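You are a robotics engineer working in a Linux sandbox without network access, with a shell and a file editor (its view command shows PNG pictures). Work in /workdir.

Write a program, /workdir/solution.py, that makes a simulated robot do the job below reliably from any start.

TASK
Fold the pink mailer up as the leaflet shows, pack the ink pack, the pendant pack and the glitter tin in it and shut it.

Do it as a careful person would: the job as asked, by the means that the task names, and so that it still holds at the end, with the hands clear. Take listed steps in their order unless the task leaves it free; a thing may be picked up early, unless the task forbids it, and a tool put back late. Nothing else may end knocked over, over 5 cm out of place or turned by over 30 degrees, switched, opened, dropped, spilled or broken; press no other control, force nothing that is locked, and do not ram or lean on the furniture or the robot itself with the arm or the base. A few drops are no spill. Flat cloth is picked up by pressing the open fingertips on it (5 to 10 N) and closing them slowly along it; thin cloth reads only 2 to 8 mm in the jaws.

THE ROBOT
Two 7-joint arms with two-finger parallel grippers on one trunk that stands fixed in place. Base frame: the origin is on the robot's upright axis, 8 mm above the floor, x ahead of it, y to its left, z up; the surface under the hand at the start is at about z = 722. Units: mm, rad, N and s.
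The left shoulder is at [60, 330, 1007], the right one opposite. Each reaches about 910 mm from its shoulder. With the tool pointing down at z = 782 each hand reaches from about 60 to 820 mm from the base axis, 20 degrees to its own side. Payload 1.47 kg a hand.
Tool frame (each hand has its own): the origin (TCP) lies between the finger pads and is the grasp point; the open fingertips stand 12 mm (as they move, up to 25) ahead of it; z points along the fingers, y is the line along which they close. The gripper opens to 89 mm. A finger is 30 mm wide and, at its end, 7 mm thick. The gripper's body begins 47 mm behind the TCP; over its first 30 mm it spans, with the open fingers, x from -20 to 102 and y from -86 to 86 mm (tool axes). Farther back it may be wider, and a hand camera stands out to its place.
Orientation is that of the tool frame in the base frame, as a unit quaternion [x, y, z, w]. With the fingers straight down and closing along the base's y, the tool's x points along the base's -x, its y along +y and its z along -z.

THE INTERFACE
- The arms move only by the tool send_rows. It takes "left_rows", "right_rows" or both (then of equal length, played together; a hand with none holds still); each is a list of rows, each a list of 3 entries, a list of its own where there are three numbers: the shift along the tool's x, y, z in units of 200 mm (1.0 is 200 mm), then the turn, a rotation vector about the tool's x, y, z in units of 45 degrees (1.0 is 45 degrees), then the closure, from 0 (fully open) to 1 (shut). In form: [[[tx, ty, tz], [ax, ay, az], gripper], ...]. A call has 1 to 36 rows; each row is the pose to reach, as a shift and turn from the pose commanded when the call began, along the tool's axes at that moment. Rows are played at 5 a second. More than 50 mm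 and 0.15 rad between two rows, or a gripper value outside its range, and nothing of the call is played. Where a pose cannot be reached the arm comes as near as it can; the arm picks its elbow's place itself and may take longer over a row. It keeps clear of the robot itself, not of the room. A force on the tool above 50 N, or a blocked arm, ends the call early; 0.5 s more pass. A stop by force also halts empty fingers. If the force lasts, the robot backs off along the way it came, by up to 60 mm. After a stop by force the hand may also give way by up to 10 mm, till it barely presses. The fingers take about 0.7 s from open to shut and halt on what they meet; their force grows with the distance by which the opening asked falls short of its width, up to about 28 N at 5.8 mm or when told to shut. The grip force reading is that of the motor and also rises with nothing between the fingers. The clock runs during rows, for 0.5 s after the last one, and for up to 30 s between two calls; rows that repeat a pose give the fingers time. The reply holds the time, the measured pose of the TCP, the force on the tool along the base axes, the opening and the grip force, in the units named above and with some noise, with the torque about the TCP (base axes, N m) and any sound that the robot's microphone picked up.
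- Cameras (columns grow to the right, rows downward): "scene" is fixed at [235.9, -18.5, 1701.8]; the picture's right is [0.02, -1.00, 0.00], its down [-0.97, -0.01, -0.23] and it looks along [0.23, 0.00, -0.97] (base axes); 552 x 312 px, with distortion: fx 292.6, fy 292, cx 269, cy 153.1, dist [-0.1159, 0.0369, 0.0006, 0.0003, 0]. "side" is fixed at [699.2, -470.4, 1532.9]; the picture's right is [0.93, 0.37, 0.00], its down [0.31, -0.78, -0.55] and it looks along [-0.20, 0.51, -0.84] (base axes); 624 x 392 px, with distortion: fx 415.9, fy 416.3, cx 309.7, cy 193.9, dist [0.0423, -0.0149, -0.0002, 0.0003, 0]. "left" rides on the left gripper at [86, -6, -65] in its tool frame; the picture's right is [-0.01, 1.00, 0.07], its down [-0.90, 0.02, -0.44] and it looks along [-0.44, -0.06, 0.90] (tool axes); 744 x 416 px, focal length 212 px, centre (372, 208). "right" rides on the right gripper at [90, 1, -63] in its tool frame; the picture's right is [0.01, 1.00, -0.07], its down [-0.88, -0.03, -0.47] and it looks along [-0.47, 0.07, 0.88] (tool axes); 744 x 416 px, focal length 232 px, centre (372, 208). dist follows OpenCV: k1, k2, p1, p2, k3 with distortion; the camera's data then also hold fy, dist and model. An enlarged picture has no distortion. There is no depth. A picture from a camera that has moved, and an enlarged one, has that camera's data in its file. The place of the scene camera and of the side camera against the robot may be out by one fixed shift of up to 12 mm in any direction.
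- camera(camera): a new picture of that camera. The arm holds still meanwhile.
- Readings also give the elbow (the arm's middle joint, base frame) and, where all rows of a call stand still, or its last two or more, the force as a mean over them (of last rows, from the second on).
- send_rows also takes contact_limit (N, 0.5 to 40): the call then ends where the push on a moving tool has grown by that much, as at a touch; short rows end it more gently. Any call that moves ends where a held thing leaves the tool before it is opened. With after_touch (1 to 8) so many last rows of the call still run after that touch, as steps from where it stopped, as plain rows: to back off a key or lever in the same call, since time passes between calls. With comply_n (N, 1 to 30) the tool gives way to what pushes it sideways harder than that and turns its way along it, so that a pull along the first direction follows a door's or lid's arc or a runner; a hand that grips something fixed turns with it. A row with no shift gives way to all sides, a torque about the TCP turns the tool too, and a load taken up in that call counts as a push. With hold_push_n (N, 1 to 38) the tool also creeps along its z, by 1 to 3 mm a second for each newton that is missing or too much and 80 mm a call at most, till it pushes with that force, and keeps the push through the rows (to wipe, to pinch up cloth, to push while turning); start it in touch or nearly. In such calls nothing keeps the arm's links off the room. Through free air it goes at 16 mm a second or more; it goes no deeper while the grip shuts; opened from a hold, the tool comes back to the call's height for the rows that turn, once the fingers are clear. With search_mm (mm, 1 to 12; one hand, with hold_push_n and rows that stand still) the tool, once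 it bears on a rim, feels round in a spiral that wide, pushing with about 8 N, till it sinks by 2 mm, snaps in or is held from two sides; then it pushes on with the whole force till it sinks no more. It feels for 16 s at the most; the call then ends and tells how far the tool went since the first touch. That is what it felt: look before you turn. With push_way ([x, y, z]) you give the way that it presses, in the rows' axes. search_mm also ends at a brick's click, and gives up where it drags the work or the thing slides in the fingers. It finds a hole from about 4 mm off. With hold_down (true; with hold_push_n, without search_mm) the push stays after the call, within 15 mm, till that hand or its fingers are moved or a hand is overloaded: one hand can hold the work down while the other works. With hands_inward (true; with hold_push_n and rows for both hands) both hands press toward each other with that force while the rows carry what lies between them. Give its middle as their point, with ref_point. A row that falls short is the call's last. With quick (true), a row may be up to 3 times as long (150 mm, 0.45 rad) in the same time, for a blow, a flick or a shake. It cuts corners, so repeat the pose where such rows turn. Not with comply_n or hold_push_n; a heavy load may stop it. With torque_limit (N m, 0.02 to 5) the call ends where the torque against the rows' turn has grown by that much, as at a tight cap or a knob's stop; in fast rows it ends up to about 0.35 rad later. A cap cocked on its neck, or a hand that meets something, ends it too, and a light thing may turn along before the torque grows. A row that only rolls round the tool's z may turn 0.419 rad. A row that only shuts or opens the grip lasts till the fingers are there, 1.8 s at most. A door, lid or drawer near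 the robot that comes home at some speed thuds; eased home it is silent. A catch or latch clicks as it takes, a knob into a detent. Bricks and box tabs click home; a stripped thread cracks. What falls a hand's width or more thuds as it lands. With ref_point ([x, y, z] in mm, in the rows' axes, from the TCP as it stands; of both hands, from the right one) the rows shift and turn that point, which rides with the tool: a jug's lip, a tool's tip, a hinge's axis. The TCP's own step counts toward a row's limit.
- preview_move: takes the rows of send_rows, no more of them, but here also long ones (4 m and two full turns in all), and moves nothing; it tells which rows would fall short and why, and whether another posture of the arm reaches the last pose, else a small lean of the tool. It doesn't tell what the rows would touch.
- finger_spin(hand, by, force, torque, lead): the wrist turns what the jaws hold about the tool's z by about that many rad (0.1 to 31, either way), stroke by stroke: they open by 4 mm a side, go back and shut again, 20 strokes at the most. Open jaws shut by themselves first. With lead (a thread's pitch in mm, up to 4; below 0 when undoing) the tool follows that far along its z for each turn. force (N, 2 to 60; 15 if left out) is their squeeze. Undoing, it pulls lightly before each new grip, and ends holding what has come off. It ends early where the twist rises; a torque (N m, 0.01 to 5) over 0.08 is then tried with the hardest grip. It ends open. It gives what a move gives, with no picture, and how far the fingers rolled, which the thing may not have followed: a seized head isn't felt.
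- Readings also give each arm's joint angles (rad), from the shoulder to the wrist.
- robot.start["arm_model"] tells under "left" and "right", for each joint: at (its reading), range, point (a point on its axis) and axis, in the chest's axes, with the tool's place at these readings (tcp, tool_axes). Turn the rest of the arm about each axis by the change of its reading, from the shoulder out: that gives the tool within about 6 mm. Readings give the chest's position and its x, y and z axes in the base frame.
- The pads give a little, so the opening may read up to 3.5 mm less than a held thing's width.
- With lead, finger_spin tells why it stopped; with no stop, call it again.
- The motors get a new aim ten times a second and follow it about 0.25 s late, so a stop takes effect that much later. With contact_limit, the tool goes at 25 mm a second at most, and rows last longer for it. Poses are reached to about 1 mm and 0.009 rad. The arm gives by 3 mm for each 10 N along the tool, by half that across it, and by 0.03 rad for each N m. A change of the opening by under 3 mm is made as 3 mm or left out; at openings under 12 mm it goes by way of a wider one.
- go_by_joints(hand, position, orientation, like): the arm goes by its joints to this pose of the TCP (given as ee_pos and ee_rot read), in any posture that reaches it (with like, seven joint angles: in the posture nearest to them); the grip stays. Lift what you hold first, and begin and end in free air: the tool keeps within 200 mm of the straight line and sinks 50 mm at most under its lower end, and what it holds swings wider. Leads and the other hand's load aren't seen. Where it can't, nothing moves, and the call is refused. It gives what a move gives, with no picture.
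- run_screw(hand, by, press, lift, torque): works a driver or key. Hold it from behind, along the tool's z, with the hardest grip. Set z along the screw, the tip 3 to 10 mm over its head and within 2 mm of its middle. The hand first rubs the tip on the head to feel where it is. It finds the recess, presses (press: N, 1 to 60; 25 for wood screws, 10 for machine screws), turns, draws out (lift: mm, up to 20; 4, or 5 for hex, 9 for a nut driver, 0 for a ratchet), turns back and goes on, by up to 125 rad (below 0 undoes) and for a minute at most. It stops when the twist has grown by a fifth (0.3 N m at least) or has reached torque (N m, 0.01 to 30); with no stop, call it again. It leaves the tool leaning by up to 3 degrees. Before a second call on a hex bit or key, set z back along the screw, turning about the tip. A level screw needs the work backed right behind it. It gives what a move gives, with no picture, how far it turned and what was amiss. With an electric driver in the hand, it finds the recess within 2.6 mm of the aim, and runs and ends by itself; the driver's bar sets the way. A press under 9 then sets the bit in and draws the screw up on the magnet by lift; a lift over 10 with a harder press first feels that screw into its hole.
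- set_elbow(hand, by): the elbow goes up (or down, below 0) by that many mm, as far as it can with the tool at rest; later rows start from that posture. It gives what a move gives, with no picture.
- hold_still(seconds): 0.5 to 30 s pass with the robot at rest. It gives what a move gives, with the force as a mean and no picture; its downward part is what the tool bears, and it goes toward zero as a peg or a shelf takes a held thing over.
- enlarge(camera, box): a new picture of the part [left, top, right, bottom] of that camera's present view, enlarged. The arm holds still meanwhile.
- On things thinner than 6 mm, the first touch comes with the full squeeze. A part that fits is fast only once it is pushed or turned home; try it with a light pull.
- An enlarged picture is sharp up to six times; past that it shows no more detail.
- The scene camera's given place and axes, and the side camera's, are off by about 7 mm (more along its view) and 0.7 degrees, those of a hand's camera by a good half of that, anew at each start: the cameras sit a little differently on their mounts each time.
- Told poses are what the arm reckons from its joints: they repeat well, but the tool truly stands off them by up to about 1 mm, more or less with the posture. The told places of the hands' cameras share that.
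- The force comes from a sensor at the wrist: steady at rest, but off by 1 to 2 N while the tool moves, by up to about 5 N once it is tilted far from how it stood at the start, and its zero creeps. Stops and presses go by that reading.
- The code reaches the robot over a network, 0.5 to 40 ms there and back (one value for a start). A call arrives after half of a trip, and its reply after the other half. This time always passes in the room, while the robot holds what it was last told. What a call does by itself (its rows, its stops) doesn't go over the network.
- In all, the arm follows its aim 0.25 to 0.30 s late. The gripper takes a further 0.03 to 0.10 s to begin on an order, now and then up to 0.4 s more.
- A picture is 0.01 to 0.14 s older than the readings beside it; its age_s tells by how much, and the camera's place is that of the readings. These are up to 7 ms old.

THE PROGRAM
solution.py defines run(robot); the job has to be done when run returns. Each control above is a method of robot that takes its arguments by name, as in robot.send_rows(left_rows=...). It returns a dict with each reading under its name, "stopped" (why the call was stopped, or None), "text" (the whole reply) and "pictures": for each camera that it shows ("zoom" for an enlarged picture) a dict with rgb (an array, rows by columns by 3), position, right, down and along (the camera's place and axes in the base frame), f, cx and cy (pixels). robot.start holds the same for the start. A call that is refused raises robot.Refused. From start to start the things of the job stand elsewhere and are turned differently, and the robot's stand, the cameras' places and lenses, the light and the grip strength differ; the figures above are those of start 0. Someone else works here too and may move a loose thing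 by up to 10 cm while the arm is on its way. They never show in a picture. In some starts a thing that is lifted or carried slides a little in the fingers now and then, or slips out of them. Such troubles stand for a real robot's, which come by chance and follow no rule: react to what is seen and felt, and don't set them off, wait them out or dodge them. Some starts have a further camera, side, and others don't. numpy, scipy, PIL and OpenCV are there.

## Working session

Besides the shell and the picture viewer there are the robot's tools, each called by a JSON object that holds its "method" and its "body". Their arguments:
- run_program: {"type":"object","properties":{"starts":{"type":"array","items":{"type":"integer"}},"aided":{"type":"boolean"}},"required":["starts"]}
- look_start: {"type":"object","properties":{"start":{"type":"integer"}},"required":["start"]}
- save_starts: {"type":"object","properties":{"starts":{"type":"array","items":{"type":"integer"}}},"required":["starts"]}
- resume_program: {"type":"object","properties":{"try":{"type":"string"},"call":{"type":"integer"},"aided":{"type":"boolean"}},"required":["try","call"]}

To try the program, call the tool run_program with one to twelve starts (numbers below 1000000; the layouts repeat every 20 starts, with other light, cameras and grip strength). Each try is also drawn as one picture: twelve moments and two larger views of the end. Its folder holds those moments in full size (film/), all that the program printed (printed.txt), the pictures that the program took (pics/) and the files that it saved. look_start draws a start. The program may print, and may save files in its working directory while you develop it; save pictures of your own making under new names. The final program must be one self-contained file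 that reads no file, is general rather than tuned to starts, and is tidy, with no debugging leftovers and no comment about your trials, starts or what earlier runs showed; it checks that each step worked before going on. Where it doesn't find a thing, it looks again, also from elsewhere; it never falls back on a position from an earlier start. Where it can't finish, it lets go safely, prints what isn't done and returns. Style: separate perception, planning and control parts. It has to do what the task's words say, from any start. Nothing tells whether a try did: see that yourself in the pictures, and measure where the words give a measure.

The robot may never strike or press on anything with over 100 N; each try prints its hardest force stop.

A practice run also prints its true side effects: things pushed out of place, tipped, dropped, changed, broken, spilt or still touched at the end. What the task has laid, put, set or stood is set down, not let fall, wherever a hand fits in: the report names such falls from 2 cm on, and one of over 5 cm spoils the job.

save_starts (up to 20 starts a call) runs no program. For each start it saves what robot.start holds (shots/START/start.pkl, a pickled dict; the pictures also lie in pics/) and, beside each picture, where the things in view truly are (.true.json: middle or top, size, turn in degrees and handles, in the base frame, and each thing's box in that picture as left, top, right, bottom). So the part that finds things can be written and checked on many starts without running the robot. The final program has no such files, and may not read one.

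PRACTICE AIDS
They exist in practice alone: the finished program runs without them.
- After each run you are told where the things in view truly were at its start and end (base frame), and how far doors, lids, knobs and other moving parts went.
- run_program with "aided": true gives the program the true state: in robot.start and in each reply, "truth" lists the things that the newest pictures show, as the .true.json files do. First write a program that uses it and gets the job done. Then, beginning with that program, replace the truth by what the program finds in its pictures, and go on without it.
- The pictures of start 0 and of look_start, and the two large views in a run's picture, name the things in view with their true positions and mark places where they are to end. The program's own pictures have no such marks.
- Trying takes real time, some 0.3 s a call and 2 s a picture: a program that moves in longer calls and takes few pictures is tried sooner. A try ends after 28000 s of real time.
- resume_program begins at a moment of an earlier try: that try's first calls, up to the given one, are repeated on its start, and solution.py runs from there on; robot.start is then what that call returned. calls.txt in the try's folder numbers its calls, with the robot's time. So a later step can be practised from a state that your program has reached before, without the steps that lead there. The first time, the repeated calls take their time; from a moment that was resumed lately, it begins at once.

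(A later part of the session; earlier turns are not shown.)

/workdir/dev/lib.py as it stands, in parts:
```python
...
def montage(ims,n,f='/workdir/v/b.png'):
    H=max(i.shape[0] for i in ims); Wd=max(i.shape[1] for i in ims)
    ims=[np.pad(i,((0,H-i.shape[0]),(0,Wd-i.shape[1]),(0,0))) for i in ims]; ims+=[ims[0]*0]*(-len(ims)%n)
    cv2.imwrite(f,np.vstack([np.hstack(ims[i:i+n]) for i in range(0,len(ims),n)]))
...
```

View /workdir/v/b.png

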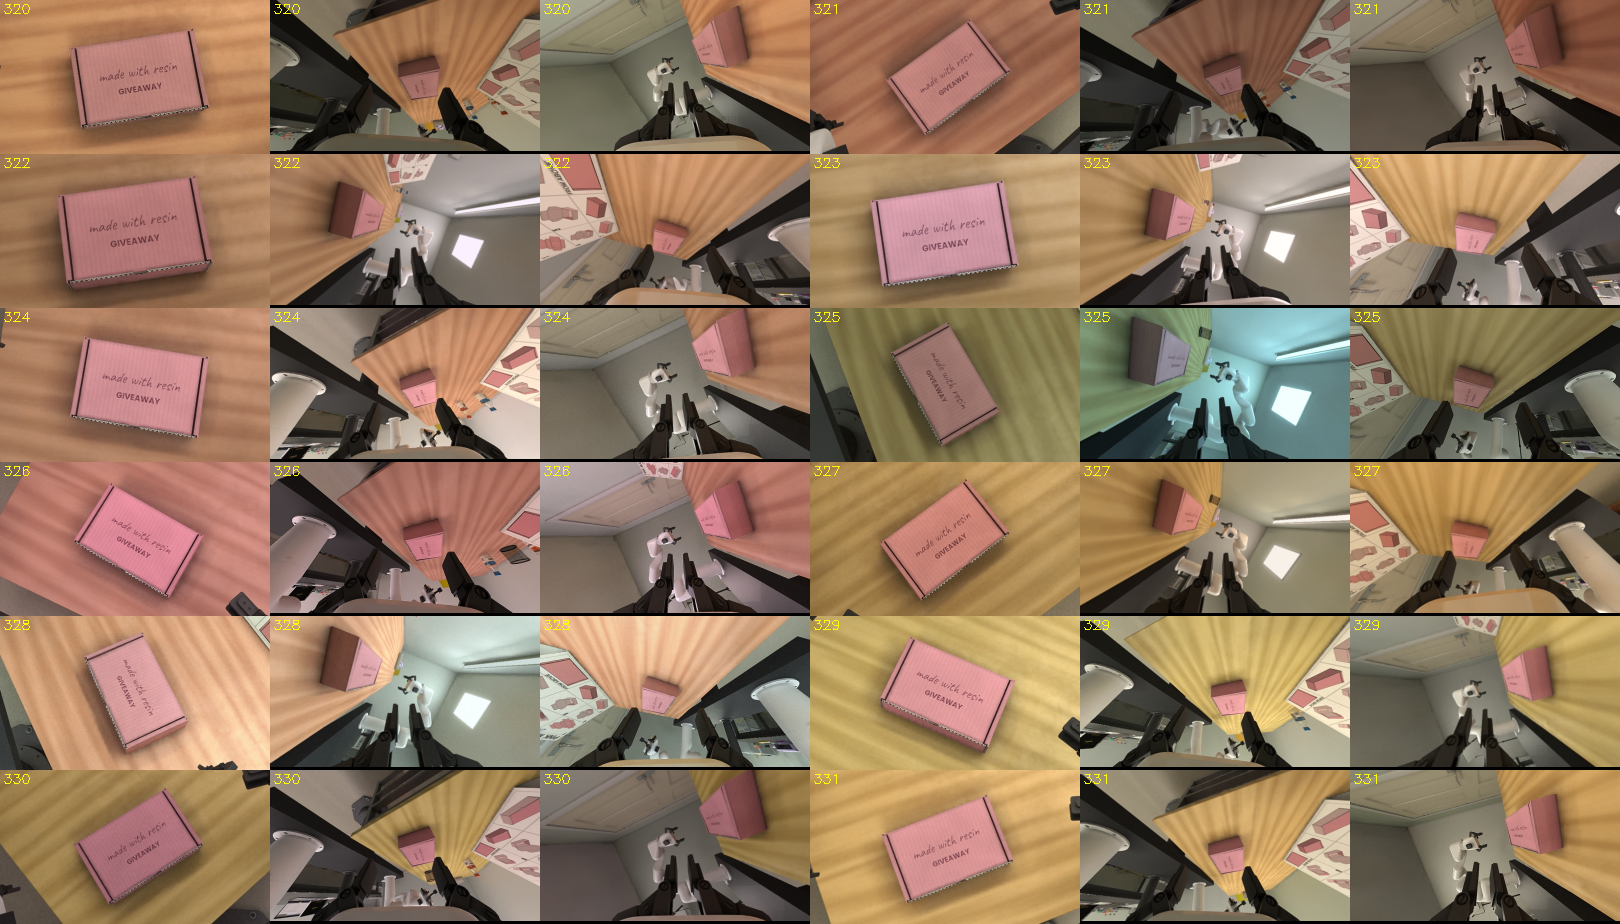

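View /workdir/runs/067_start320/film.png

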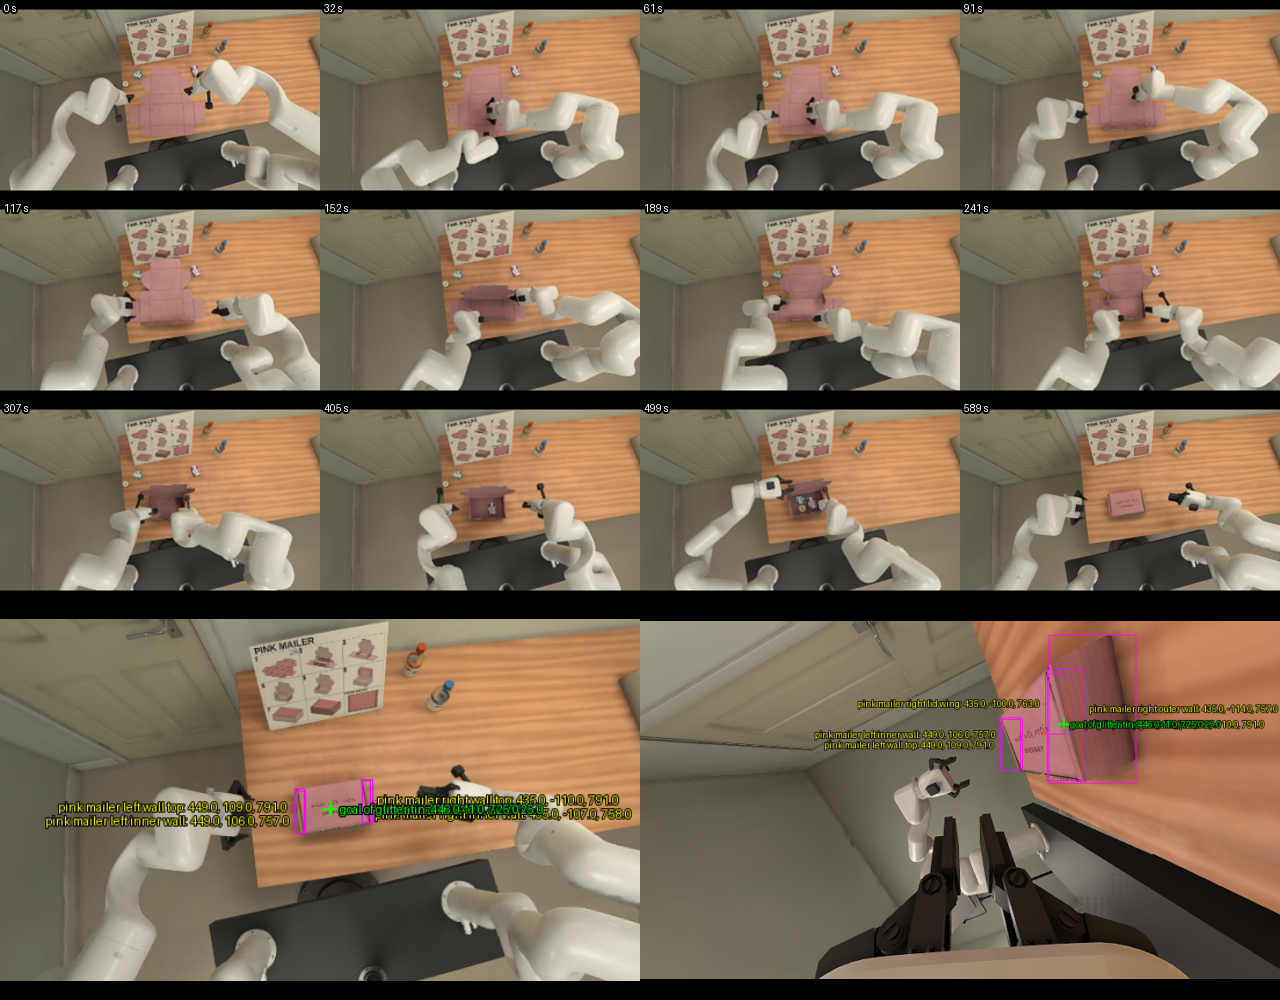

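{"method": "run_program", "body": {"starts": [332,333,334,335,336,337,338,339]}}

```text
start 332: the program ran to its end; ended at 583 s after 430 calls; force stops 0; side effects: none; picture: runs/068_start332/film.png
truly, at the start (base frame, mm): pink mailer middle [407.0, 116.0, 737.0], turned -109.0 degrees; ink pack middle [611.0, -226.0, 744.0], turned 167.0 degrees; pink mailer inside top [411.0, 114.0, 738.0], turned -109.0 degrees; pendant pack middle [766.0, 129.0, 744.0], turned -89.0 degrees; glitter tin middle [607.0, 272.0, 743.0], turned -94.0 degrees; pink mailer left wall top middle [469.0, 290.0, 737.0], turned to 0.0 degrees (shut 90.0, open 0.0); pink mailer left outer wall middle [456.0, 255.0, 737.0], turned to 0.0 degrees (shut 90.0, open 0.0); pink mailer left inner wall middle [481.0, 325.0, 737.0], turned to 0.0 degrees (shut 90.0, open 0.0); pink mailer left front ear middle [356.0, 285.0, 737.0], turned to -0.0 degrees (shut 90.0, open 0.0); pink mailer left back ear middle [553.0, 215.0, 737.0], turned to 0.0 degrees (shut 90.0, open 0.0); pink mailer right back ear middle [458.0, -53.0, 737.0], turned to 0.0 degrees (shut 90.0, open 0.0); pink mailer front wall middle [308.0, 151.0, 737.0], turned to 0.0 degrees (shut 90.0, open 0.0); pink mailer back wall middle [507.0, 81.0, 737.0], turned to -0.0 degrees (shut 90.0, open 0.0); pink mailer right wall top middle [346.0, -59.0, 737.0], turned to 0.0 degrees (shut 90.0, open 0.0); pink mailer right lid wing middle [564.0, -75.0, 737.0], turned to 0.0 degrees (shut 90.0, open 0.0); pink mailer right inner wall middle [334.0, -93.0, 737.0], turned to 0.0 degrees (shut 90.0, open 0.0)
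truly, at the end (base frame, mm): pink mailer middle [447.0, 94.0, 737.0], turned -94.0 degrees; ink pack middle [439.0, 57.0, 747.0], turned 176.0 degrees; pink mailer inside top [451.0, 94.0, 738.0], turned -94.0 degrees; pendant pack middle [476.0, 124.0, 747.0], turned -94.0 degrees; glitter tin middle [420.0, 132.0, 746.0], turned 20.0 degrees; pink mailer right wall top middle [440.0, -16.0, 805.0], turned to 88.1 degrees (shut 90.0, open 0.0); pink mailer left wall top middle [454.0, 204.0, 805.0], turned to 91.2 degrees (shut 90.0, open 0.0); pink mailer left outer wall middle [454.0, 207.0, 771.0], turned to 89.6 degrees (shut 90.0, open 0.0); pink mailer right outer wall middle [439.0, -19.0, 771.0], turned to 89.6 degrees (shut 90.0, open 0.0); pink mailer right front ear middle [400.0, -13.0, 770.0], turned to 89.6 degrees (shut 90.0, open 0.0); pink mailer left front ear middle [415.0, 206.0, 770.0], turned to 89.6 degrees (shut 90.0, open 0.0); pink mailer left inner wall middle [454.0, 200.0, 771.0], turned to 88.2 degrees (shut 90.0, open 0.0); pink mailer left lid wing middle [453.0, 193.0, 777.0], turned to 96.1 degrees (shut 90.0, open 0.0); pink mailer right lid wing middle [440.0, -5.0, 777.0], turned to 95.6 degrees (shut 90.0, open 0.0); pink mailer right inner wall middle [440.0, -12.0, 771.0], turned to 91.3 degrees (shut 90.0, open 0.0); pink mailer left back ear middle [492.0, 201.0, 769.0], turned to 89.6 degrees (shut 90.0, open 0.0)
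truly, parts that move: pink mailer left wall top turns from 90 (shut) to 0 (open) degrees: 0 at the start, -0.2 to 99.6 on the way, 91.2 at the end; pink mailer left outer wall turns from 90 (shut) to 0 (open) degrees: 0 at the start, 0 to 90.4 on the way, 89.6 at the end; pink mailer left inner wall turns from 90 (shut) to 0 (open) degrees: 0 at the start, 0 to 108.1 on the way, 88.2 at the end; pink mailer left front ear turns from 90 (shut) to 0 (open) degrees: -0 at the start, -7.7 to 169.6 on the way, 89.6 at the end; pink mailer left back ear turns from 90 (shut) to 0 (open) degrees: 0 at the start, -9.9 to 166.1 on the way, 89.6 at the end; pink mailer right back ear turns from 90 (shut) to 0 (open) degrees: 0 at the start, -9.9 to 163.2 on the way, 89.6 at the end; pink mailer front wall turns from 90 (shut) to 0 (open) degrees: 0 at the start, 0 to 139.5 on the way, 89.2 at the end; pink mailer back wall turns from 90 (shut) to 0 (open) degrees: -0 at the start, -0 to 142.7 on the way, 91.1 at the end
The mailer is folded, packed and shut.

start 333: the program ran to its end; ended at 594 s after 445 calls; force stops 0; side effects: none; picture: runs/068_start333/film.png
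truly, at the start (base frame, mm): pink mailer middle [475.0, -31.0, 737.0], turned -79.0 degrees; ink pack middle [670.0, -209.0, 744.0], turned -164.0 degrees; pink mailer inside top [479.0, -30.0, 738.0], turned -79.0 degrees; pendant pack middle [688.0, 220.0, 744.0], turned -32.0 degrees; glitter tin middle [581.0, 197.0, 743.0], turned -97.0 degrees; pink mailer left lid wing middle [659.0, 133.0, 737.0], turned to 0.0 degrees (shut 90.0, open 0.0); pink mailer left back ear middle [552.0, 128.0, 737.0], turned to 0.0 degrees (shut 90.0, open 0.0); pink mailer right front ear middle [399.0, -190.0, 737.0], turned to -0.0 degrees (shut 90.0, open 0.0); pink mailer right outer wall middle [502.0, -176.0, 737.0], turned to 0.0 degrees (shut 90.0, open 0.0); pink mailer right wall top middle [509.0, -213.0, 737.0], turned to 0.0 degrees (shut 90.0, open 0.0); pink mailer right inner wall middle [516.0, -249.0, 737.0], turned to 0.0 degrees (shut 90.0, open 0.0); pink mailer left inner wall middle [435.0, 187.0, 737.0], turned to 0.0 degrees (shut 90.0, open 0.0); pink mailer front wall middle [372.0, -51.0, 737.0], turned to 0.0 degrees (shut 90.0, open 0.0); pink mailer left wall top middle [441.0, 151.0, 737.0], turned to 0.0 degrees (shut 90.0, open 0.0); pink mailer left outer wall middle [448.0, 114.0, 737.0], turned to 0.0 degrees (shut 90.0, open 0.0); pink mailer right back ear middle [604.0, -152.0, 737.0], turned to 0.0 degrees (shut 90.0, open 0.0)
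truly, at the end (base frame, mm): pink mailer middle [473.0, -35.0, 737.0], turned -87.0 degrees; ink pack middle [468.0, -71.0, 747.0], turned -177.0 degrees; pink mailer inside top [477.0, -35.0, 738.0], turned -87.0 degrees; pendant pack middle [500.0, 3.0, 747.0], turned 93.0 degrees; glitter tin middle [442.0, 2.0, 746.0], turned -64.0 degrees; pink mailer right wall top middle [478.0, -145.0, 805.0], turned to 92.0 degrees (shut 90.0, open 0.0); pink mailer left wall top middle [468.0, 75.0, 805.0], turned to 88.9 degrees (shut 90.0, open 0.0); pink mailer right outer wall middle [478.0, -148.0, 771.0], turned to 89.6 degrees (shut 90.0, open 0.0); pink mailer right inner wall middle [477.0, -141.0, 771.0], turned to 87.4 degrees (shut 90.0, open 0.0); pink mailer right front ear middle [438.0, -147.0, 770.0], turned to 89.6 degrees (shut 90.0, open 0.0); pink mailer right lid wing middle [476.0, -132.0, 777.0], turned to 100.1 degrees (shut 90.0, open 0.0); pink mailer right back ear middle [516.0, -143.0, 769.0], turned to 89.6 degrees (shut 90.0, open 0.0); pink mailer left front ear middle [428.0, 73.0, 770.0], turned to 89.6 degrees (shut 90.0, open 0.0); pink mailer left outer wall middle [467.0, 78.0, 771.0], turned to 89.6 degrees (shut 90.0, open 0.0); pink mailer left inner wall middle [468.0, 71.0, 772.0], turned to 90.5 degrees (shut 90.0, open 0.0); pink mailer left lid wing middle [467.0, 64.0, 777.0], turned to 97.2 degrees (shut 90.0, open 0.0)
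truly, parts that move: pink mailer left lid wing turns from 90 (shut) to 0 (open) degrees: 0 at the start, 0 to 163.9 on the way, 97.2 at the end; pink mailer left back ear turns from 90 (shut) to 0 (open) degrees: 0 at the start, -9.6 to 165.2 on the way, 89.6 at the end; pink mailer right front ear turns from 90 (shut) to 0 (open) degrees: -0 at the start, -9.9 to 169.2 on the way, 89.6 at the end; pink mailer right outer wall turns from 90 (shut) to 0 (open) degrees: 0 at the start, 0 to 90.4 on the way, 89.6 at the end; pink mailer right wall top turns from 90 (shut) to 0 (open) degrees: 0 at the start, -0.2 to 99.5 on the way, 92 at the end; pink mailer right inner wall turns from 90 (shut) to 0 (open) degrees: 0 at the start, 0 to 108.2 on the way, 87.4 at the end; pink mailer left inner wall turns from 90 (shut) to 0 (open) degrees: 0 at the start, 0 to 107.9 on the way, 90.5 at the end; pink mailer front wall turns from 90 (shut) to 0 (open) degrees: 0 at the start, 0 to 140.5 on the way, 89.2 at the end
The mailer is folded, packed and shut.

start 334: the program ran to its end; ended at 567 s after 431 calls; force stops 0; side effects: none; picture: runs/068_start334/film.png
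truly, at the start (base frame, mm): pink mailer middle [390.0, 30.0, 728.0], turned -95.0 degrees; ink pack middle [608.0, -218.0, 735.0], turned -51.0 degrees; pink mailer inside top [394.0, 30.0, 729.0], turned -95.0 degrees; pendant pack middle [758.0, 181.0, 734.0], turned 107.0 degrees; glitter tin middle [526.0, 275.0, 735.0], turned -102.0 degrees; pink mailer right back ear middle [480.0, -121.0, 728.0], turned to 0.0 degrees (shut 90.0, open 0.0); pink mailer right outer wall middle [376.0, -117.0, 728.0], turned to 0.0 degrees (shut 90.0, open 0.0); pink mailer right wall top middle [373.0, -154.0, 728.0], turned to 0.0 degrees (shut 90.0, open 0.0); pink mailer right inner wall middle [369.0, -191.0, 728.0], turned to 0.0 degrees (shut 90.0, open 0.0); pink mailer left inner wall middle [410.0, 251.0, 728.0], turned to 0.0 degrees (shut 90.0, open 0.0); pink mailer back wall middle [495.0, 20.0, 728.0], turned to -0.0 degrees (shut 90.0, open 0.0); pink mailer right lid wing middle [588.0, -117.0, 728.0], turned to 0.0 degrees (shut 90.0, open 0.0); pink mailer left wall top middle [407.0, 214.0, 728.0], turned to 0.0 degrees (shut 90.0, open 0.0); pink mailer left outer wall middle [403.0, 177.0, 728.0], turned to 0.0 degrees (shut 90.0, open 0.0); pink mailer right front ear middle [273.0, -102.0, 728.0], turned to -0.0 degrees (shut 90.0, open 0.0); pink mailer lid middle [598.0, 11.0, 728.0], turned to -0.0 degrees (shut 90.0, open 0.0)
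truly, at the end (base frame, mm): pink mailer middle [439.0, 21.0, 728.0], turned -93.0 degrees; ink pack middle [433.0, -17.0, 738.0], turned -3.0 degrees; pink mailer inside top [443.0, 21.0, 729.0], turned -93.0 degrees; pendant pack middle [469.0, 52.0, 737.0], turned 177.0 degrees; glitter tin middle [413.0, 57.0, 738.0], turned -89.0 degrees; pink mailer left wall top middle [446.0, 131.0, 795.0], turned to 92.7 degrees (shut 90.0, open 0.0); pink mailer right wall top middle [433.0, -89.0, 796.0], turned to 89.8 degrees (shut 90.0, open 0.0); pink mailer left outer wall middle [446.0, 134.0, 762.0], turned to 89.6 degrees (shut 90.0, open 0.0); pink mailer left front ear middle [406.0, 133.0, 761.0], turned to 89.6 degrees (shut 90.0, open 0.0); pink mailer left inner wall middle [445.0, 127.0, 762.0], turned to 86.7 degrees (shut 90.0, open 0.0); pink mailer left lid wing middle [444.0, 119.0, 768.0], turned to 99.1 degrees (shut 90.0, open 0.0); pink mailer right outer wall middle [433.0, -93.0, 762.0], turned to 89.6 degrees (shut 90.0, open 0.0); pink mailer right front ear middle [394.0, -87.0, 761.0], turned to 89.6 degrees (shut 90.0, open 0.0); pink mailer left back ear middle [484.0, 129.0, 760.0], turned to 89.6 degrees (shut 90.0, open 0.0); pink mailer right inner wall middle [434.0, -85.0, 762.0], turned to 89.6 degrees (shut 90.0, open 0.0); pink mailer right lid wing middle [433.0, -76.0, 768.0], turned to 100.5 degrees (shut 90.0, open 0.0)
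truly, parts that move: pink mailer right back ear turns from 90 (shut) to 0 (open) degrees: 0 at the start, -10 to 162.3 on the way, 89.6 at the end; pink mailer right outer wall turns from 90 (shut) to 0 (open) degrees: 0 at the start, 0 to 90.4 on the way, 89.6 at the end; pink mailer right wall top turns from 90 (shut) to 0 (open) degrees: 0 at the start, 0 to 99.7 on the way, 89.8 at the end; pink mailer right inner wall turns from 90 (shut) to 0 (open) degrees: 0 at the start, 0 to 109.2 on the way, 89.6 at the end; pink mailer left inner wall turns from 90 (shut) to 0 (open) degrees: 0 at the start, 0 to 108.9 on the way, 86.7 at the end; pink mailer back wall turns from 90 (shut) to 0 (open) degrees: -0 at the start, -0 to 142.7 on the way, 91.1 at the end; pink mailer right lid wing turns from 90 (shut) to 0 (open) degrees: 0 at the start, 0 to 169 on the way, 100.5 at the end; pink mailer left wall top turns from 90 (shut) to 0 (open) degrees: 0 at the start, -0.2 to 99.5 on the way, 92.7 at the end
The mailer is folded, packed and shut.

start 335: the program ran to its end; ended at 563 s after 404 calls; force stops 0; side effects: none; picture: runs/068_start335/film.png
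truly, at the start (base frame, mm): pink mailer middle [459.0, -84.0, 725.0], turned -69.0 degrees; ink pack middle [740.0, -228.0, 732.0], turned 148.0 degrees; pink mailer inside top [463.0, -83.0, 726.0], turned -69.0 degrees; pendant pack middle [733.0, 229.0, 732.0], turned 35.0 degrees; glitter tin middle [501.0, 207.0, 731.0], turned 138.0 degrees; pink mailer right inner wall middle [540.0, -291.0, 725.0], turned to 0.0 degrees (shut 90.0, open 0.0); pink mailer right wall top middle [526.0, -256.0, 725.0], turned to 0.0 degrees (shut 90.0, open 0.0); pink mailer right outer wall middle [513.0, -222.0, 725.0], turned to 0.0 degrees (shut 90.0, open 0.0); pink mailer right back ear middle [608.0, -179.0, 725.0], turned to 0.0 degrees (shut 90.0, open 0.0); pink mailer right front ear middle [414.0, -255.0, 725.0], turned to -0.0 degrees (shut 90.0, open 0.0); pink mailer right lid wing middle [702.0, -126.0, 725.0], turned to 0.0 degrees (shut 90.0, open 0.0); pink mailer left inner wall middle [378.0, 122.0, 725.0], turned to 0.0 degrees (shut 90.0, open 0.0); pink mailer left wall top middle [392.0, 88.0, 725.0], turned to 0.0 degrees (shut 90.0, open 0.0); pink mailer back wall middle [557.0, -46.0, 725.0], turned to -0.0 degrees (shut 90.0, open 0.0); pink mailer left back ear middle [504.0, 86.0, 725.0], turned to 0.0 degrees (shut 90.0, open 0.0); pink mailer left outer wall middle [405.0, 53.0, 725.0], turned to 0.0 degrees (shut 90.0, open 0.0)
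truly, at the end (base frame, mm): pink mailer middle [476.0, -80.0, 725.0], turned -90.0 degrees; ink pack middle [469.0, -115.0, 735.0], turned -180.0 degrees; pink mailer inside top [480.0, -80.0, 726.0], turned -90.0 degrees; pendant pack middle [504.0, -46.0, 735.0], turned 0.0 degrees; glitter tin middle [444.0, -45.0, 734.0], turned 123.0 degrees; pink mailer left wall top middle [475.0, 31.0, 793.0], turned to 88.4 degrees (shut 90.0, open 0.0); pink mailer left front ear middle [436.0, 30.0, 758.0], turned to 89.6 degrees (shut 90.0, open 0.0); pink mailer left inner wall middle [475.0, 27.0, 760.0], turned to 91.0 degrees (shut 90.0, open 0.0); pink mailer left lid wing middle [548.0, 49.0, 865.0], turned to 1.2 degrees (shut 90.0, open 0.0); pink mailer left outer wall middle [475.0, 34.0, 759.0], turned to 89.6 degrees (shut 90.0, open 0.0); pink mailer left back ear middle [514.0, 31.0, 758.0], turned to 89.6 degrees (shut 90.0, open 0.0); pink mailer tuck flap middle [521.0, -79.0, 938.0], turned to 80.6 degrees (shut 90.0, open 0.0); pink mailer front wall middle [404.0, -80.0, 759.0], turned to 89.5 degrees (shut 90.0, open 0.0); pink mailer lid middle [550.0, -79.0, 863.0], turned to -0.1 degrees (shut 90.0, open 0.0); pink mailer back wall middle [548.0, -79.0, 759.0], turned to 89.1 degrees (shut 90.0, open 0.0); pink mailer right wall top middle [476.0, -190.0, 793.0], turned to 92.6 degrees (shut 90.0, open 0.0)
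truly, parts that move: pink mailer right inner wall turns from 90 (shut) to 0 (open) degrees: 0 at the start, 0 to 110 on the way, 86.7 at the end; pink mailer right wall top turns from 90 (shut) to 0 (open) degrees: 0 at the start, -0.2 to 99.6 on the way, 92.6 at the end; pink mailer right outer wall turns from 90 (shut) to 0 (open) degrees: 0 at the start, 0 to 90.4 on the way, 89.6 at the end; pink mailer right back ear turns from 90 (shut) to 0 (open) degrees: 0 at the start, -10.6 to 166 on the way, 89.6 at the end; pink mailer right front ear turns from 90 (shut) to 0 (open) degrees: -0 at the start, -8.9 to 168 on the way, 89.6 at the end; pink mailer right lid wing turns from 90 (shut) to 0 (open) degrees: 0 at the start, -10.7 to 0 on the way, -1.5 at the end; pink mailer left inner wall turns from 90 (shut) to 0 (open) degrees: 0 at the start, 0 to 109.4 on the way, 91 at the end; pink mailer left wall top turns from 90 (shut) to 0 (open) degrees: 0 at the start, 0 to 99.6 on the way, 88.4 at the end
Stopped while bending the flap and the wings: the tuck flap does not take a crease.
Not done: bending the flap and the wings, shutting the lid

start 336: the program ran to its end; ended at 593 s after 446 calls; force stops 0; side effects: none; picture: runs/068_start336/film.png
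truly, at the start (base frame, mm): pink mailer middle [356.0, -7.0, 725.0], turned -91.0 degrees; ink pack middle [666.0, -235.0, 732.0], turned -160.0 degrees; pink mailer inside top [360.0, -7.0, 726.0], turned -91.0 degrees; pendant pack middle [704.0, 206.0, 732.0], turned 21.0 degrees; glitter tin middle [727.0, 114.0, 731.0], turned 80.0 degrees; pink mailer right back ear middle [457.0, -152.0, 725.0], turned to 0.0 degrees (shut 90.0, open 0.0); pink mailer left back ear middle [463.0, 133.0, 725.0], turned to 0.0 degrees (shut 90.0, open 0.0); pink mailer left wall top middle [359.0, 178.0, 725.0], turned to 0.0 degrees (shut 90.0, open 0.0); pink mailer left outer wall middle [359.0, 140.0, 725.0], turned to 0.0 degrees (shut 90.0, open 0.0); pink mailer left inner wall middle [360.0, 214.0, 725.0], turned to 0.0 degrees (shut 90.0, open 0.0); pink mailer right wall top middle [352.0, -192.0, 725.0], turned to 0.0 degrees (shut 90.0, open 0.0); pink mailer right outer wall middle [353.0, -155.0, 725.0], turned to 0.0 degrees (shut 90.0, open 0.0); pink mailer right lid wing middle [564.0, -139.0, 725.0], turned to 0.0 degrees (shut 90.0, open 0.0); pink mailer right inner wall middle [351.0, -229.0, 725.0], turned to 0.0 degrees (shut 90.0, open 0.0); pink mailer left lid wing middle [569.0, 116.0, 725.0], turned to 0.0 degrees (shut 90.0, open 0.0); pink mailer back wall middle [461.0, -9.0, 725.0], turned to -0.0 degrees (shut 90.0, open 0.0)
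truly, at the end (base frame, mm): pink mailer middle [404.0, 1.0, 725.0], turned -85.0 degrees; ink pack middle [401.0, -34.0, 735.0], turned -175.0 degrees; pink mailer inside top [408.0, 2.0, 726.0], turned -85.0 degrees; pendant pack middle [428.0, 38.0, 735.0], turned 95.0 degrees; glitter tin middle [371.0, 33.0, 734.0], turned -168.0 degrees; pink mailer right wall top middle [414.0, -108.0, 793.0], turned to 92.4 degrees (shut 90.0, open 0.0); pink mailer left wall top middle [394.0, 111.0, 793.0], turned to 91.3 degrees (shut 90.0, open 0.0); pink mailer right outer wall middle [414.0, -112.0, 759.0], turned to 89.6 degrees (shut 90.0, open 0.0); pink mailer right front ear middle [375.0, -112.0, 758.0], turned to 89.6 degrees (shut 90.0, open 0.0); pink mailer left front ear middle [355.0, 108.0, 758.0], turned to 89.6 degrees (shut 90.0, open 0.0); pink mailer right inner wall middle [413.0, -104.0, 759.0], turned to 87.0 degrees (shut 90.0, open 0.0); pink mailer right lid wing middle [412.0, -97.0, 765.0], turned to 96.1 degrees (shut 90.0, open 0.0); pink mailer left outer wall middle [394.0, 115.0, 759.0], turned to 89.6 degrees (shut 90.0, open 0.0); pink mailer left lid wing middle [395.0, 100.0, 765.0], turned to 96.2 degrees (shut 90.0, open 0.0); pink mailer left inner wall middle [395.0, 107.0, 759.0], turned to 88.1 degrees (shut 90.0, open 0.0); pink mailer right back ear middle [452.0, -105.0, 757.0], turned to 89.6 degrees (shut 90.0, open 0.0)
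truly, parts that move: pink mailer right back ear turns from 90 (shut) to 0 (open) degrees: 0 at the start, -10.3 to 166.1 on the way, 89.6 at the end; pink mailer left back ear turns from 90 (shut) to 0 (open) degrees: 0 at the start, -10.3 to 163.3 on the way, 89.6 at the end; pink mailer left wall top turns from 90 (shut) to 0 (open) degrees: 0 at the start, 0 to 99.3 on the way, 91.3 at the end; pink mailer left outer wall turns from 90 (shut) to 0 (open) degrees: 0 at the start, 0 to 90.4 on the way, 89.6 at the end; pink mailer left inner wall turns from 90 (shut) to 0 (open) degrees: 0 at the start, 0 to 108.7 on the way, 88.1 at the end; pink mailer right wall top turns from 90 (shut) to 0 (open) degrees: 0 at the start, -0.2 to 99.6 on the way, 92.4 at the end; pink mailer right outer wall turns from 90 (shut) to 0 (open) degrees: 0 at the start, 0 to 90.4 on the way, 89.6 at the end; pink mailer right lid wing turns from 90 (shut) to 0 (open) degrees: 0 at the start, -9.8 to 166.3 on the way, 96.1 at the end
The mailer is folded, packed and shut.

start 337: the program ran to its end; ended at 575 s after 431 calls; force stops 0; side effects: none; picture: runs/068_start337/film.png
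truly, at the start (base frame, mm): pink mailer middle [429.0, -114.0, 733.0], turned -78.0 degrees; ink pack middle [609.0, -369.0, 740.0], turned -159.0 degrees; pink mailer inside top [432.0, -113.0, 734.0], turned -78.0 degrees; pendant pack middle [710.0, 153.0, 739.0], turned 107.0 degrees; glitter tin middle [482.0, 176.0, 740.0], turned 16.0 degrees; pink mailer left inner wall middle [384.0, 103.0, 733.0], turned to 0.0 degrees (shut 90.0, open 0.0); pink mailer right back ear middle [559.0, -233.0, 733.0], turned to 0.0 degrees (shut 90.0, open 0.0); pink mailer left wall top middle [391.0, 67.0, 733.0], turned to 0.0 degrees (shut 90.0, open 0.0); pink mailer left back ear middle [502.0, 46.0, 733.0], turned to 0.0 degrees (shut 90.0, open 0.0); pink mailer right outer wall middle [458.0, -258.0, 733.0], turned to 0.0 degrees (shut 90.0, open 0.0); pink mailer left outer wall middle [399.0, 31.0, 733.0], turned to 0.0 degrees (shut 90.0, open 0.0); pink mailer right wall top middle [466.0, -295.0, 733.0], turned to 0.0 degrees (shut 90.0, open 0.0); pink mailer right inner wall middle [473.0, -331.0, 733.0], turned to 0.0 degrees (shut 90.0, open 0.0); pink mailer right lid wing middle [661.0, -197.0, 733.0], turned to 0.0 degrees (shut 90.0, open 0.0); pink mailer left lid wing middle [610.0, 54.0, 733.0], turned to 0.0 degrees (shut 90.0, open 0.0); pink mailer back wall middle [532.0, -93.0, 733.0], turned to -0.0 degrees (shut 90.0, open 0.0)
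truly, at the end (base frame, mm): pink mailer middle [473.0, -109.0, 733.0], turned -87.0 degrees; ink pack middle [470.0, -144.0, 743.0], turned -177.0 degrees; pink mailer inside top [477.0, -109.0, 734.0], turned -87.0 degrees; pendant pack middle [501.0, -73.0, 742.0], turned -177.0 degrees; glitter tin middle [441.0, -73.0, 743.0], turned 19.0 degrees; pink mailer right wall top middle [479.0, -219.0, 801.0], turned to 92.1 degrees (shut 90.0, open 0.0); pink mailer left wall top middle [467.0, 1.0, 801.0], turned to 86.7 degrees (shut 90.0, open 0.0); pink mailer right outer wall middle [479.0, -222.0, 767.0], turned to 89.6 degrees (shut 90.0, open 0.0); pink mailer right front ear middle [440.0, -221.0, 766.0], turned to 89.6 degrees (shut 90.0, open 0.0); pink mailer right inner wall middle [479.0, -215.0, 767.0], turned to 87.3 degrees (shut 90.0, open 0.0); pink mailer right lid wing middle [478.0, -207.0, 773.0], turned to 97.5 degrees (shut 90.0, open 0.0); pink mailer left front ear middle [428.0, -1.0, 766.0], turned to 89.6 degrees (shut 90.0, open 0.0); pink mailer left outer wall middle [467.0, 5.0, 767.0], turned to 89.6 degrees (shut 90.0, open 0.0); pink mailer right back ear middle [517.0, -217.0, 765.0], turned to 89.6 degrees (shut 90.0, open 0.0); pink mailer left inner wall middle [467.0, -3.0, 768.0], turned to 92.7 degrees (shut 90.0, open 0.0); pink mailer left lid wing middle [467.0, -11.0, 773.0], turned to 98.7 degrees (shut 90.0, open 0.0)
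truly, parts that move: pink mailer left inner wall turns from 90 (shut) to 0 (open) degrees: 0 at the start, 0 to 109.4 on the way, 92.7 at the end; pink mailer right back ear turns from 90 (shut) to 0 (open) degrees: 0 at the start, -9.7 to 166.4 on the way, 89.6 at the end; pink mailer left wall top turns from 90 (shut) to 0 (open) degrees: 0 at the start, 0 to 95.8 on the way, 86.7 at the end; pink mailer left back ear turns from 90 (shut) to 0 (open) degrees: 0 at the start, -9.7 to 161.8 on the way, 89.6 at the end; pink mailer right outer wall turns from 90 (shut) to 0 (open) degrees: 0 at the start, -0.1 to 90.4 on the way, 89.6 at the end; pink mailer left outer wall turns from 90 (shut) to 0 (open) degrees: 0 at the start, 0 to 90.4 on the way, 89.6 at the end; pink mailer right wall top turns from 90 (shut) to 0 (open) degrees: 0 at the start, -0.2 to 99.4 on the way, 92.1 at the end; pink mailer right inner wall turns from 90 (shut) to 0 (open) degrees: 0 at the start, 0 to 109.3 on the way, 87.3 at the end
The mailer is folded, packed and shut.

start 338: the program ran to its end; ended at 627 s after 467 calls; force stops 0; side effects: none; picture: runs/068_start338/film.png
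truly, at the start (base frame, mm): pink mailer middle [420.0, 79.0, 729.0], turned -124.0 degrees; ink pack middle [449.0, -224.0, 736.0], turned 21.0 degrees; pink mailer inside top [424.0, 77.0, 730.0], turned -124.0 degrees; pendant pack middle [739.0, 175.0, 735.0], turned -66.0 degrees; glitter tin middle [655.0, 209.0, 736.0], turned 89.0 degrees; pink mailer right lid wing middle [522.0, -146.0, 729.0], turned to 0.0 degrees (shut 90.0, open 0.0); pink mailer right back ear middle [426.0, -98.0, 729.0], turned to 0.0 degrees (shut 90.0, open 0.0); pink mailer left front ear middle [415.0, 255.0, 729.0], turned to -0.0 degrees (shut 90.0, open 0.0); pink mailer lid middle [593.0, -40.0, 729.0], turned to -0.0 degrees (shut 90.0, open 0.0); pink mailer left wall top middle [525.0, 231.0, 729.0], turned to 0.0 degrees (shut 90.0, open 0.0); pink mailer left inner wall middle [546.0, 261.0, 729.0], turned to 0.0 degrees (shut 90.0, open 0.0); pink mailer tuck flap middle [676.0, -97.0, 729.0], turned to -0.0 degrees (shut 90.0, open 0.0); pink mailer left outer wall middle [504.0, 200.0, 729.0], turned to 0.0 degrees (shut 90.0, open 0.0); pink mailer back wall middle [507.0, 19.0, 729.0], turned to -0.0 degrees (shut 90.0, open 0.0); pink mailer right wall top middle [316.0, -74.0, 729.0], turned to 0.0 degrees (shut 90.0, open 0.0); pink mailer right outer wall middle [337.0, -43.0, 729.0], turned to 0.0 degrees (shut 90.0, open 0.0)
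truly, at the end (base frame, mm): pink mailer middle [436.0, 36.0, 729.0], turned -93.0 degrees; ink pack middle [431.0, -2.0, 739.0], turned -4.0 degrees; pink mailer inside top [439.0, 35.0, 730.0], turned -93.0 degrees; pendant pack middle [472.0, 67.0, 738.0], turned -4.0 degrees; glitter tin middle [408.0, 72.0, 739.0], turned 176.0 degrees; pink mailer left wall top middle [442.0, 146.0, 797.0], turned to 91.2 degrees (shut 90.0, open 0.0); pink mailer right wall top middle [429.0, -74.0, 797.0], turned to 87.3 degrees (shut 90.0, open 0.0); pink mailer left outer wall middle [442.0, 149.0, 763.0], turned to 89.6 degrees (shut 90.0, open 0.0); pink mailer right outer wall middle [429.0, -78.0, 763.0], turned to 89.6 degrees (shut 90.0, open 0.0); pink mailer left front ear middle [402.0, 148.0, 762.0], turned to 89.6 degrees (shut 90.0, open 0.0); pink mailer left inner wall middle [442.0, 142.0, 763.0], turned to 88.2 degrees (shut 90.0, open 0.0); pink mailer right front ear middle [390.0, -72.0, 762.0], turned to 89.6 degrees (shut 90.0, open 0.0); pink mailer left lid wing middle [440.0, 133.0, 769.0], turned to 99.5 degrees (shut 90.0, open 0.0); pink mailer right inner wall middle [429.0, -71.0, 764.0], turned to 92.1 degrees (shut 90.0, open 0.0); pink mailer right lid wing middle [429.0, -61.0, 769.0], turned to 101.4 degrees (shut 90.0, open 0.0); pink mailer left back ear middle [480.0, 143.0, 761.0], turned to 89.6 degrees (shut 90.0, open 0.0)
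truly, parts that move: pink mailer right lid wing turns from 90 (shut) to 0 (open) degrees: 0 at the start, 0 to 170.2 on the way, 101.4 at the end; pink mailer right back ear turns from 90 (shut) to 0 (open) degrees: 0 at the start, -10.7 to 167.7 on the way, 89.6 at the end; pink mailer left front ear turns from 90 (shut) to 0 (open) degrees: -0 at the start, -7.5 to 170.3 on the way, 89.6 at the end; pink mailer lid turns from 90 (shut) to 0 (open) degrees: -0 at the start, -1.4 to 90.8 on the way, 90.8 at the end; pink mailer left wall top turns from 90 (shut) to 0 (open) degrees: 0 at the start, -0.3 to 99.6 on the way, 91.2 at the end; pink mailer left inner wall turns from 90 (shut) to 0 (open) degrees: 0 at the start, 0 to 109.5 on the way, 88.2 at the end; pink mailer tuck flap turns from 90 (shut) to 0 (open) degrees: -0 at the start, -0 to 131.7 on the way, 88.9 at the end; pink mailer left outer wall turns from 90 (shut) to 0 (open) degrees: 0 at the start, 0 to 90.4 on the way, 89.6 at the end
The mailer is folded, packed and shut.

start 339: the program ran to its end; ended at 558 s after 421 calls; force stops 0; side effects: none; picture: runs/068_start339/film.png
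truly, at the start (base frame, mm): pink mailer middle [446.0, -35.0, 736.0], turned -88.0 degrees; ink pack middle [499.0, -387.0, 743.0], turned 1.0 degrees; pink mailer inside top [450.0, -34.0, 738.0], turned -88.0 degrees; pendant pack middle [751.0, 112.0, 743.0], turned 158.0 degrees; glitter tin middle [629.0, 166.0, 743.0], turned -111.0 degrees; pink mailer left inner wall middle [439.0, 187.0, 736.0], turned to 0.0 degrees (shut 90.0, open 0.0); pink mailer left wall top middle [441.0, 150.0, 736.0], turned to 0.0 degrees (shut 90.0, open 0.0); pink mailer left outer wall middle [442.0, 113.0, 736.0], turned to 0.0 degrees (shut 90.0, open 0.0); pink mailer left back ear middle [546.0, 111.0, 736.0], turned to 0.0 degrees (shut 90.0, open 0.0); pink mailer left front ear middle [338.0, 105.0, 736.0], turned to -0.0 degrees (shut 90.0, open 0.0); pink mailer right inner wall middle [452.0, -256.0, 736.0], turned to 0.0 degrees (shut 90.0, open 0.0); hardener bottle middle [566.0, -567.0, 811.0], turned -59.0 degrees; pink mailer right wall top middle [451.0, -219.0, 736.0], turned to 0.0 degrees (shut 90.0, open 0.0); pink mailer left lid wing middle [653.0, 99.0, 736.0], turned to 0.0 degrees (shut 90.0, open 0.0); pink mailer right back ear middle [554.0, -174.0, 736.0], turned to 0.0 degrees (shut 90.0, open 0.0); pink mailer right outer wall middle [450.0, -182.0, 736.0], turned to 0.0 degrees (shut 90.0, open 0.0)
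truly, at the end (base frame, mm): pink mailer middle [462.0, -32.0, 736.0], turned -86.0 degrees; ink pack middle [457.0, -68.0, 746.0], turned 5.0 degrees; pink mailer inside top [466.0, -32.0, 738.0], turned -86.0 degrees; pendant pack middle [491.0, 5.0, 746.0], turned -176.0 degrees; glitter tin middle [433.0, 2.0, 746.0], turned -108.0 degrees; pink mailer right wall top middle [469.0, -142.0, 804.0], turned to 91.2 degrees (shut 90.0, open 0.0); pink mailer left wall top middle [454.0, 78.0, 804.0], turned to 89.2 degrees (shut 90.0, open 0.0); pink mailer right outer wall middle [469.0, -145.0, 771.0], turned to 89.6 degrees (shut 90.0, open 0.0); pink mailer right front ear middle [430.0, -144.0, 770.0], turned to 89.6 degrees (shut 90.0, open 0.0); pink mailer right inner wall middle [469.0, -138.0, 771.0], turned to 88.2 degrees (shut 90.0, open 0.0); pink mailer right lid wing middle [467.0, -131.0, 776.0], turned to 97.1 degrees (shut 90.0, open 0.0); pink mailer right back ear middle [507.0, -139.0, 769.0], turned to 89.6 degrees (shut 90.0, open 0.0); pink mailer left front ear middle [415.0, 75.0, 770.0], turned to 89.6 degrees (shut 90.0, open 0.0); pink mailer left outer wall middle [454.0, 81.0, 771.0], turned to 89.6 degrees (shut 90.0, open 0.0); pink mailer left inner wall middle [454.0, 74.0, 771.0], turned to 90.2 degrees (shut 90.0, open 0.0); pink mailer left lid wing middle [454.0, 66.0, 777.0], turned to 98.7 degrees (shut 90.0, open 0.0)
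truly, parts that move: pink mailer left inner wall turns from 90 (shut) to 0 (open) degrees: 0 at the start, 0 to 107.9 on the way, 90.2 at the end; pink mailer left wall top turns from 90 (shut) to 0 (open) degrees: 0 at the start, 0 to 99.3 on the way, 89.2 at the end; pink mailer left outer wall turns from 90 (shut) to 0 (open) degrees: 0 at the start, 0 to 90.4 on the way, 89.6 at the end; pink mailer left back ear turns from 90 (shut) to 0 (open) degrees: 0 at the start, -9.5 to 164.2 on the way, 89.6 at the end; pink mailer left front ear turns from 90 (shut) to 0 (open) degrees: -0 at the start, -12.5 to 169.3 on the way, 89.6 at the end; pink mailer right inner wall turns from 90 (shut) to 0 (open) degrees: 0 at the start, 0 to 108.6 on the way, 88.2 at the end; pink mailer right wall top turns from 90 (shut) to 0 (open) degrees: 0 at the start, -0.2 to 99.4 on the way, 91.2 at the end; pink mailer left lid wing turns from 90 (shut) to 0 (open) degrees: 0 at the start, 0 to 166.7 on the way, 98.7 at the end
The mailer is folded, packed and shut.
```

```bash
cd /workdir; tail -28 runs/068_start335/calls.txt | tr '\n' ';'; cat > /tmp/a.py <<'E'
exec(open('/workdir/dev/lib.py').read())
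fs=sorted(glob.glob('/workdir/runs/068_start335/pics/*_zoom.png'),key=lambda f:int(f.split('/')[-1].split('_')[0]))
print([f.split('/')[-1] for f in fs[-18:]])
montage([cv2.resize(cv2.imread(f),None,fx=.7,fy=.7,interpolation=cv2.INTER_AREA) for f in fs[-15:-12]+fs[-3:]],3)
E
python3 /tmp/a.py
```

```text
377 517.5 s enlarge;378 517.6 s enlarge;379 521.8 s send_rows;380 521.9 s enlarge;381 521.9 s enlarge;382 522.0 s enlarge;383 523.5 s send_rows;384 529.3 s send_rows;385 533.3 s send_rows;386 536.5 s send_rows;387 536.5 s enlarge;388 536.6 s enlarge;389 536.6 s enlarge;390 540.9 s send_rows;391 540.9 s enlarge;392 541.0 s enlarge;393 541.0 s enlarge;394 542.5 s send_rows;395 548.5 s send_rows;396 552.6 s send_rows;397 555.9 s send_rows;398 555.9 s enlarge;399 556.0 s enlarge;400 556.0 s enlarge;401 557.5 s send_rows;402 559.7 s send_rows;403 560.9 s send_rows;404 563.1 s send_rows;['411_zoom.png', '412_zoom.png', '413_zoom.png', '420_zoom.png', '421_zoom.png', '422_zoom.png', '424_zoom.png', '425_zoom.png', '426_zoom.png', '432_zoom.png', '433_zoom.png', '434_zoom.png', '436_zoom.png', '437_zoom.png', '438_zoom.png', '443_zoom.png', '444_zoom.png', '445_zoom.png']
```

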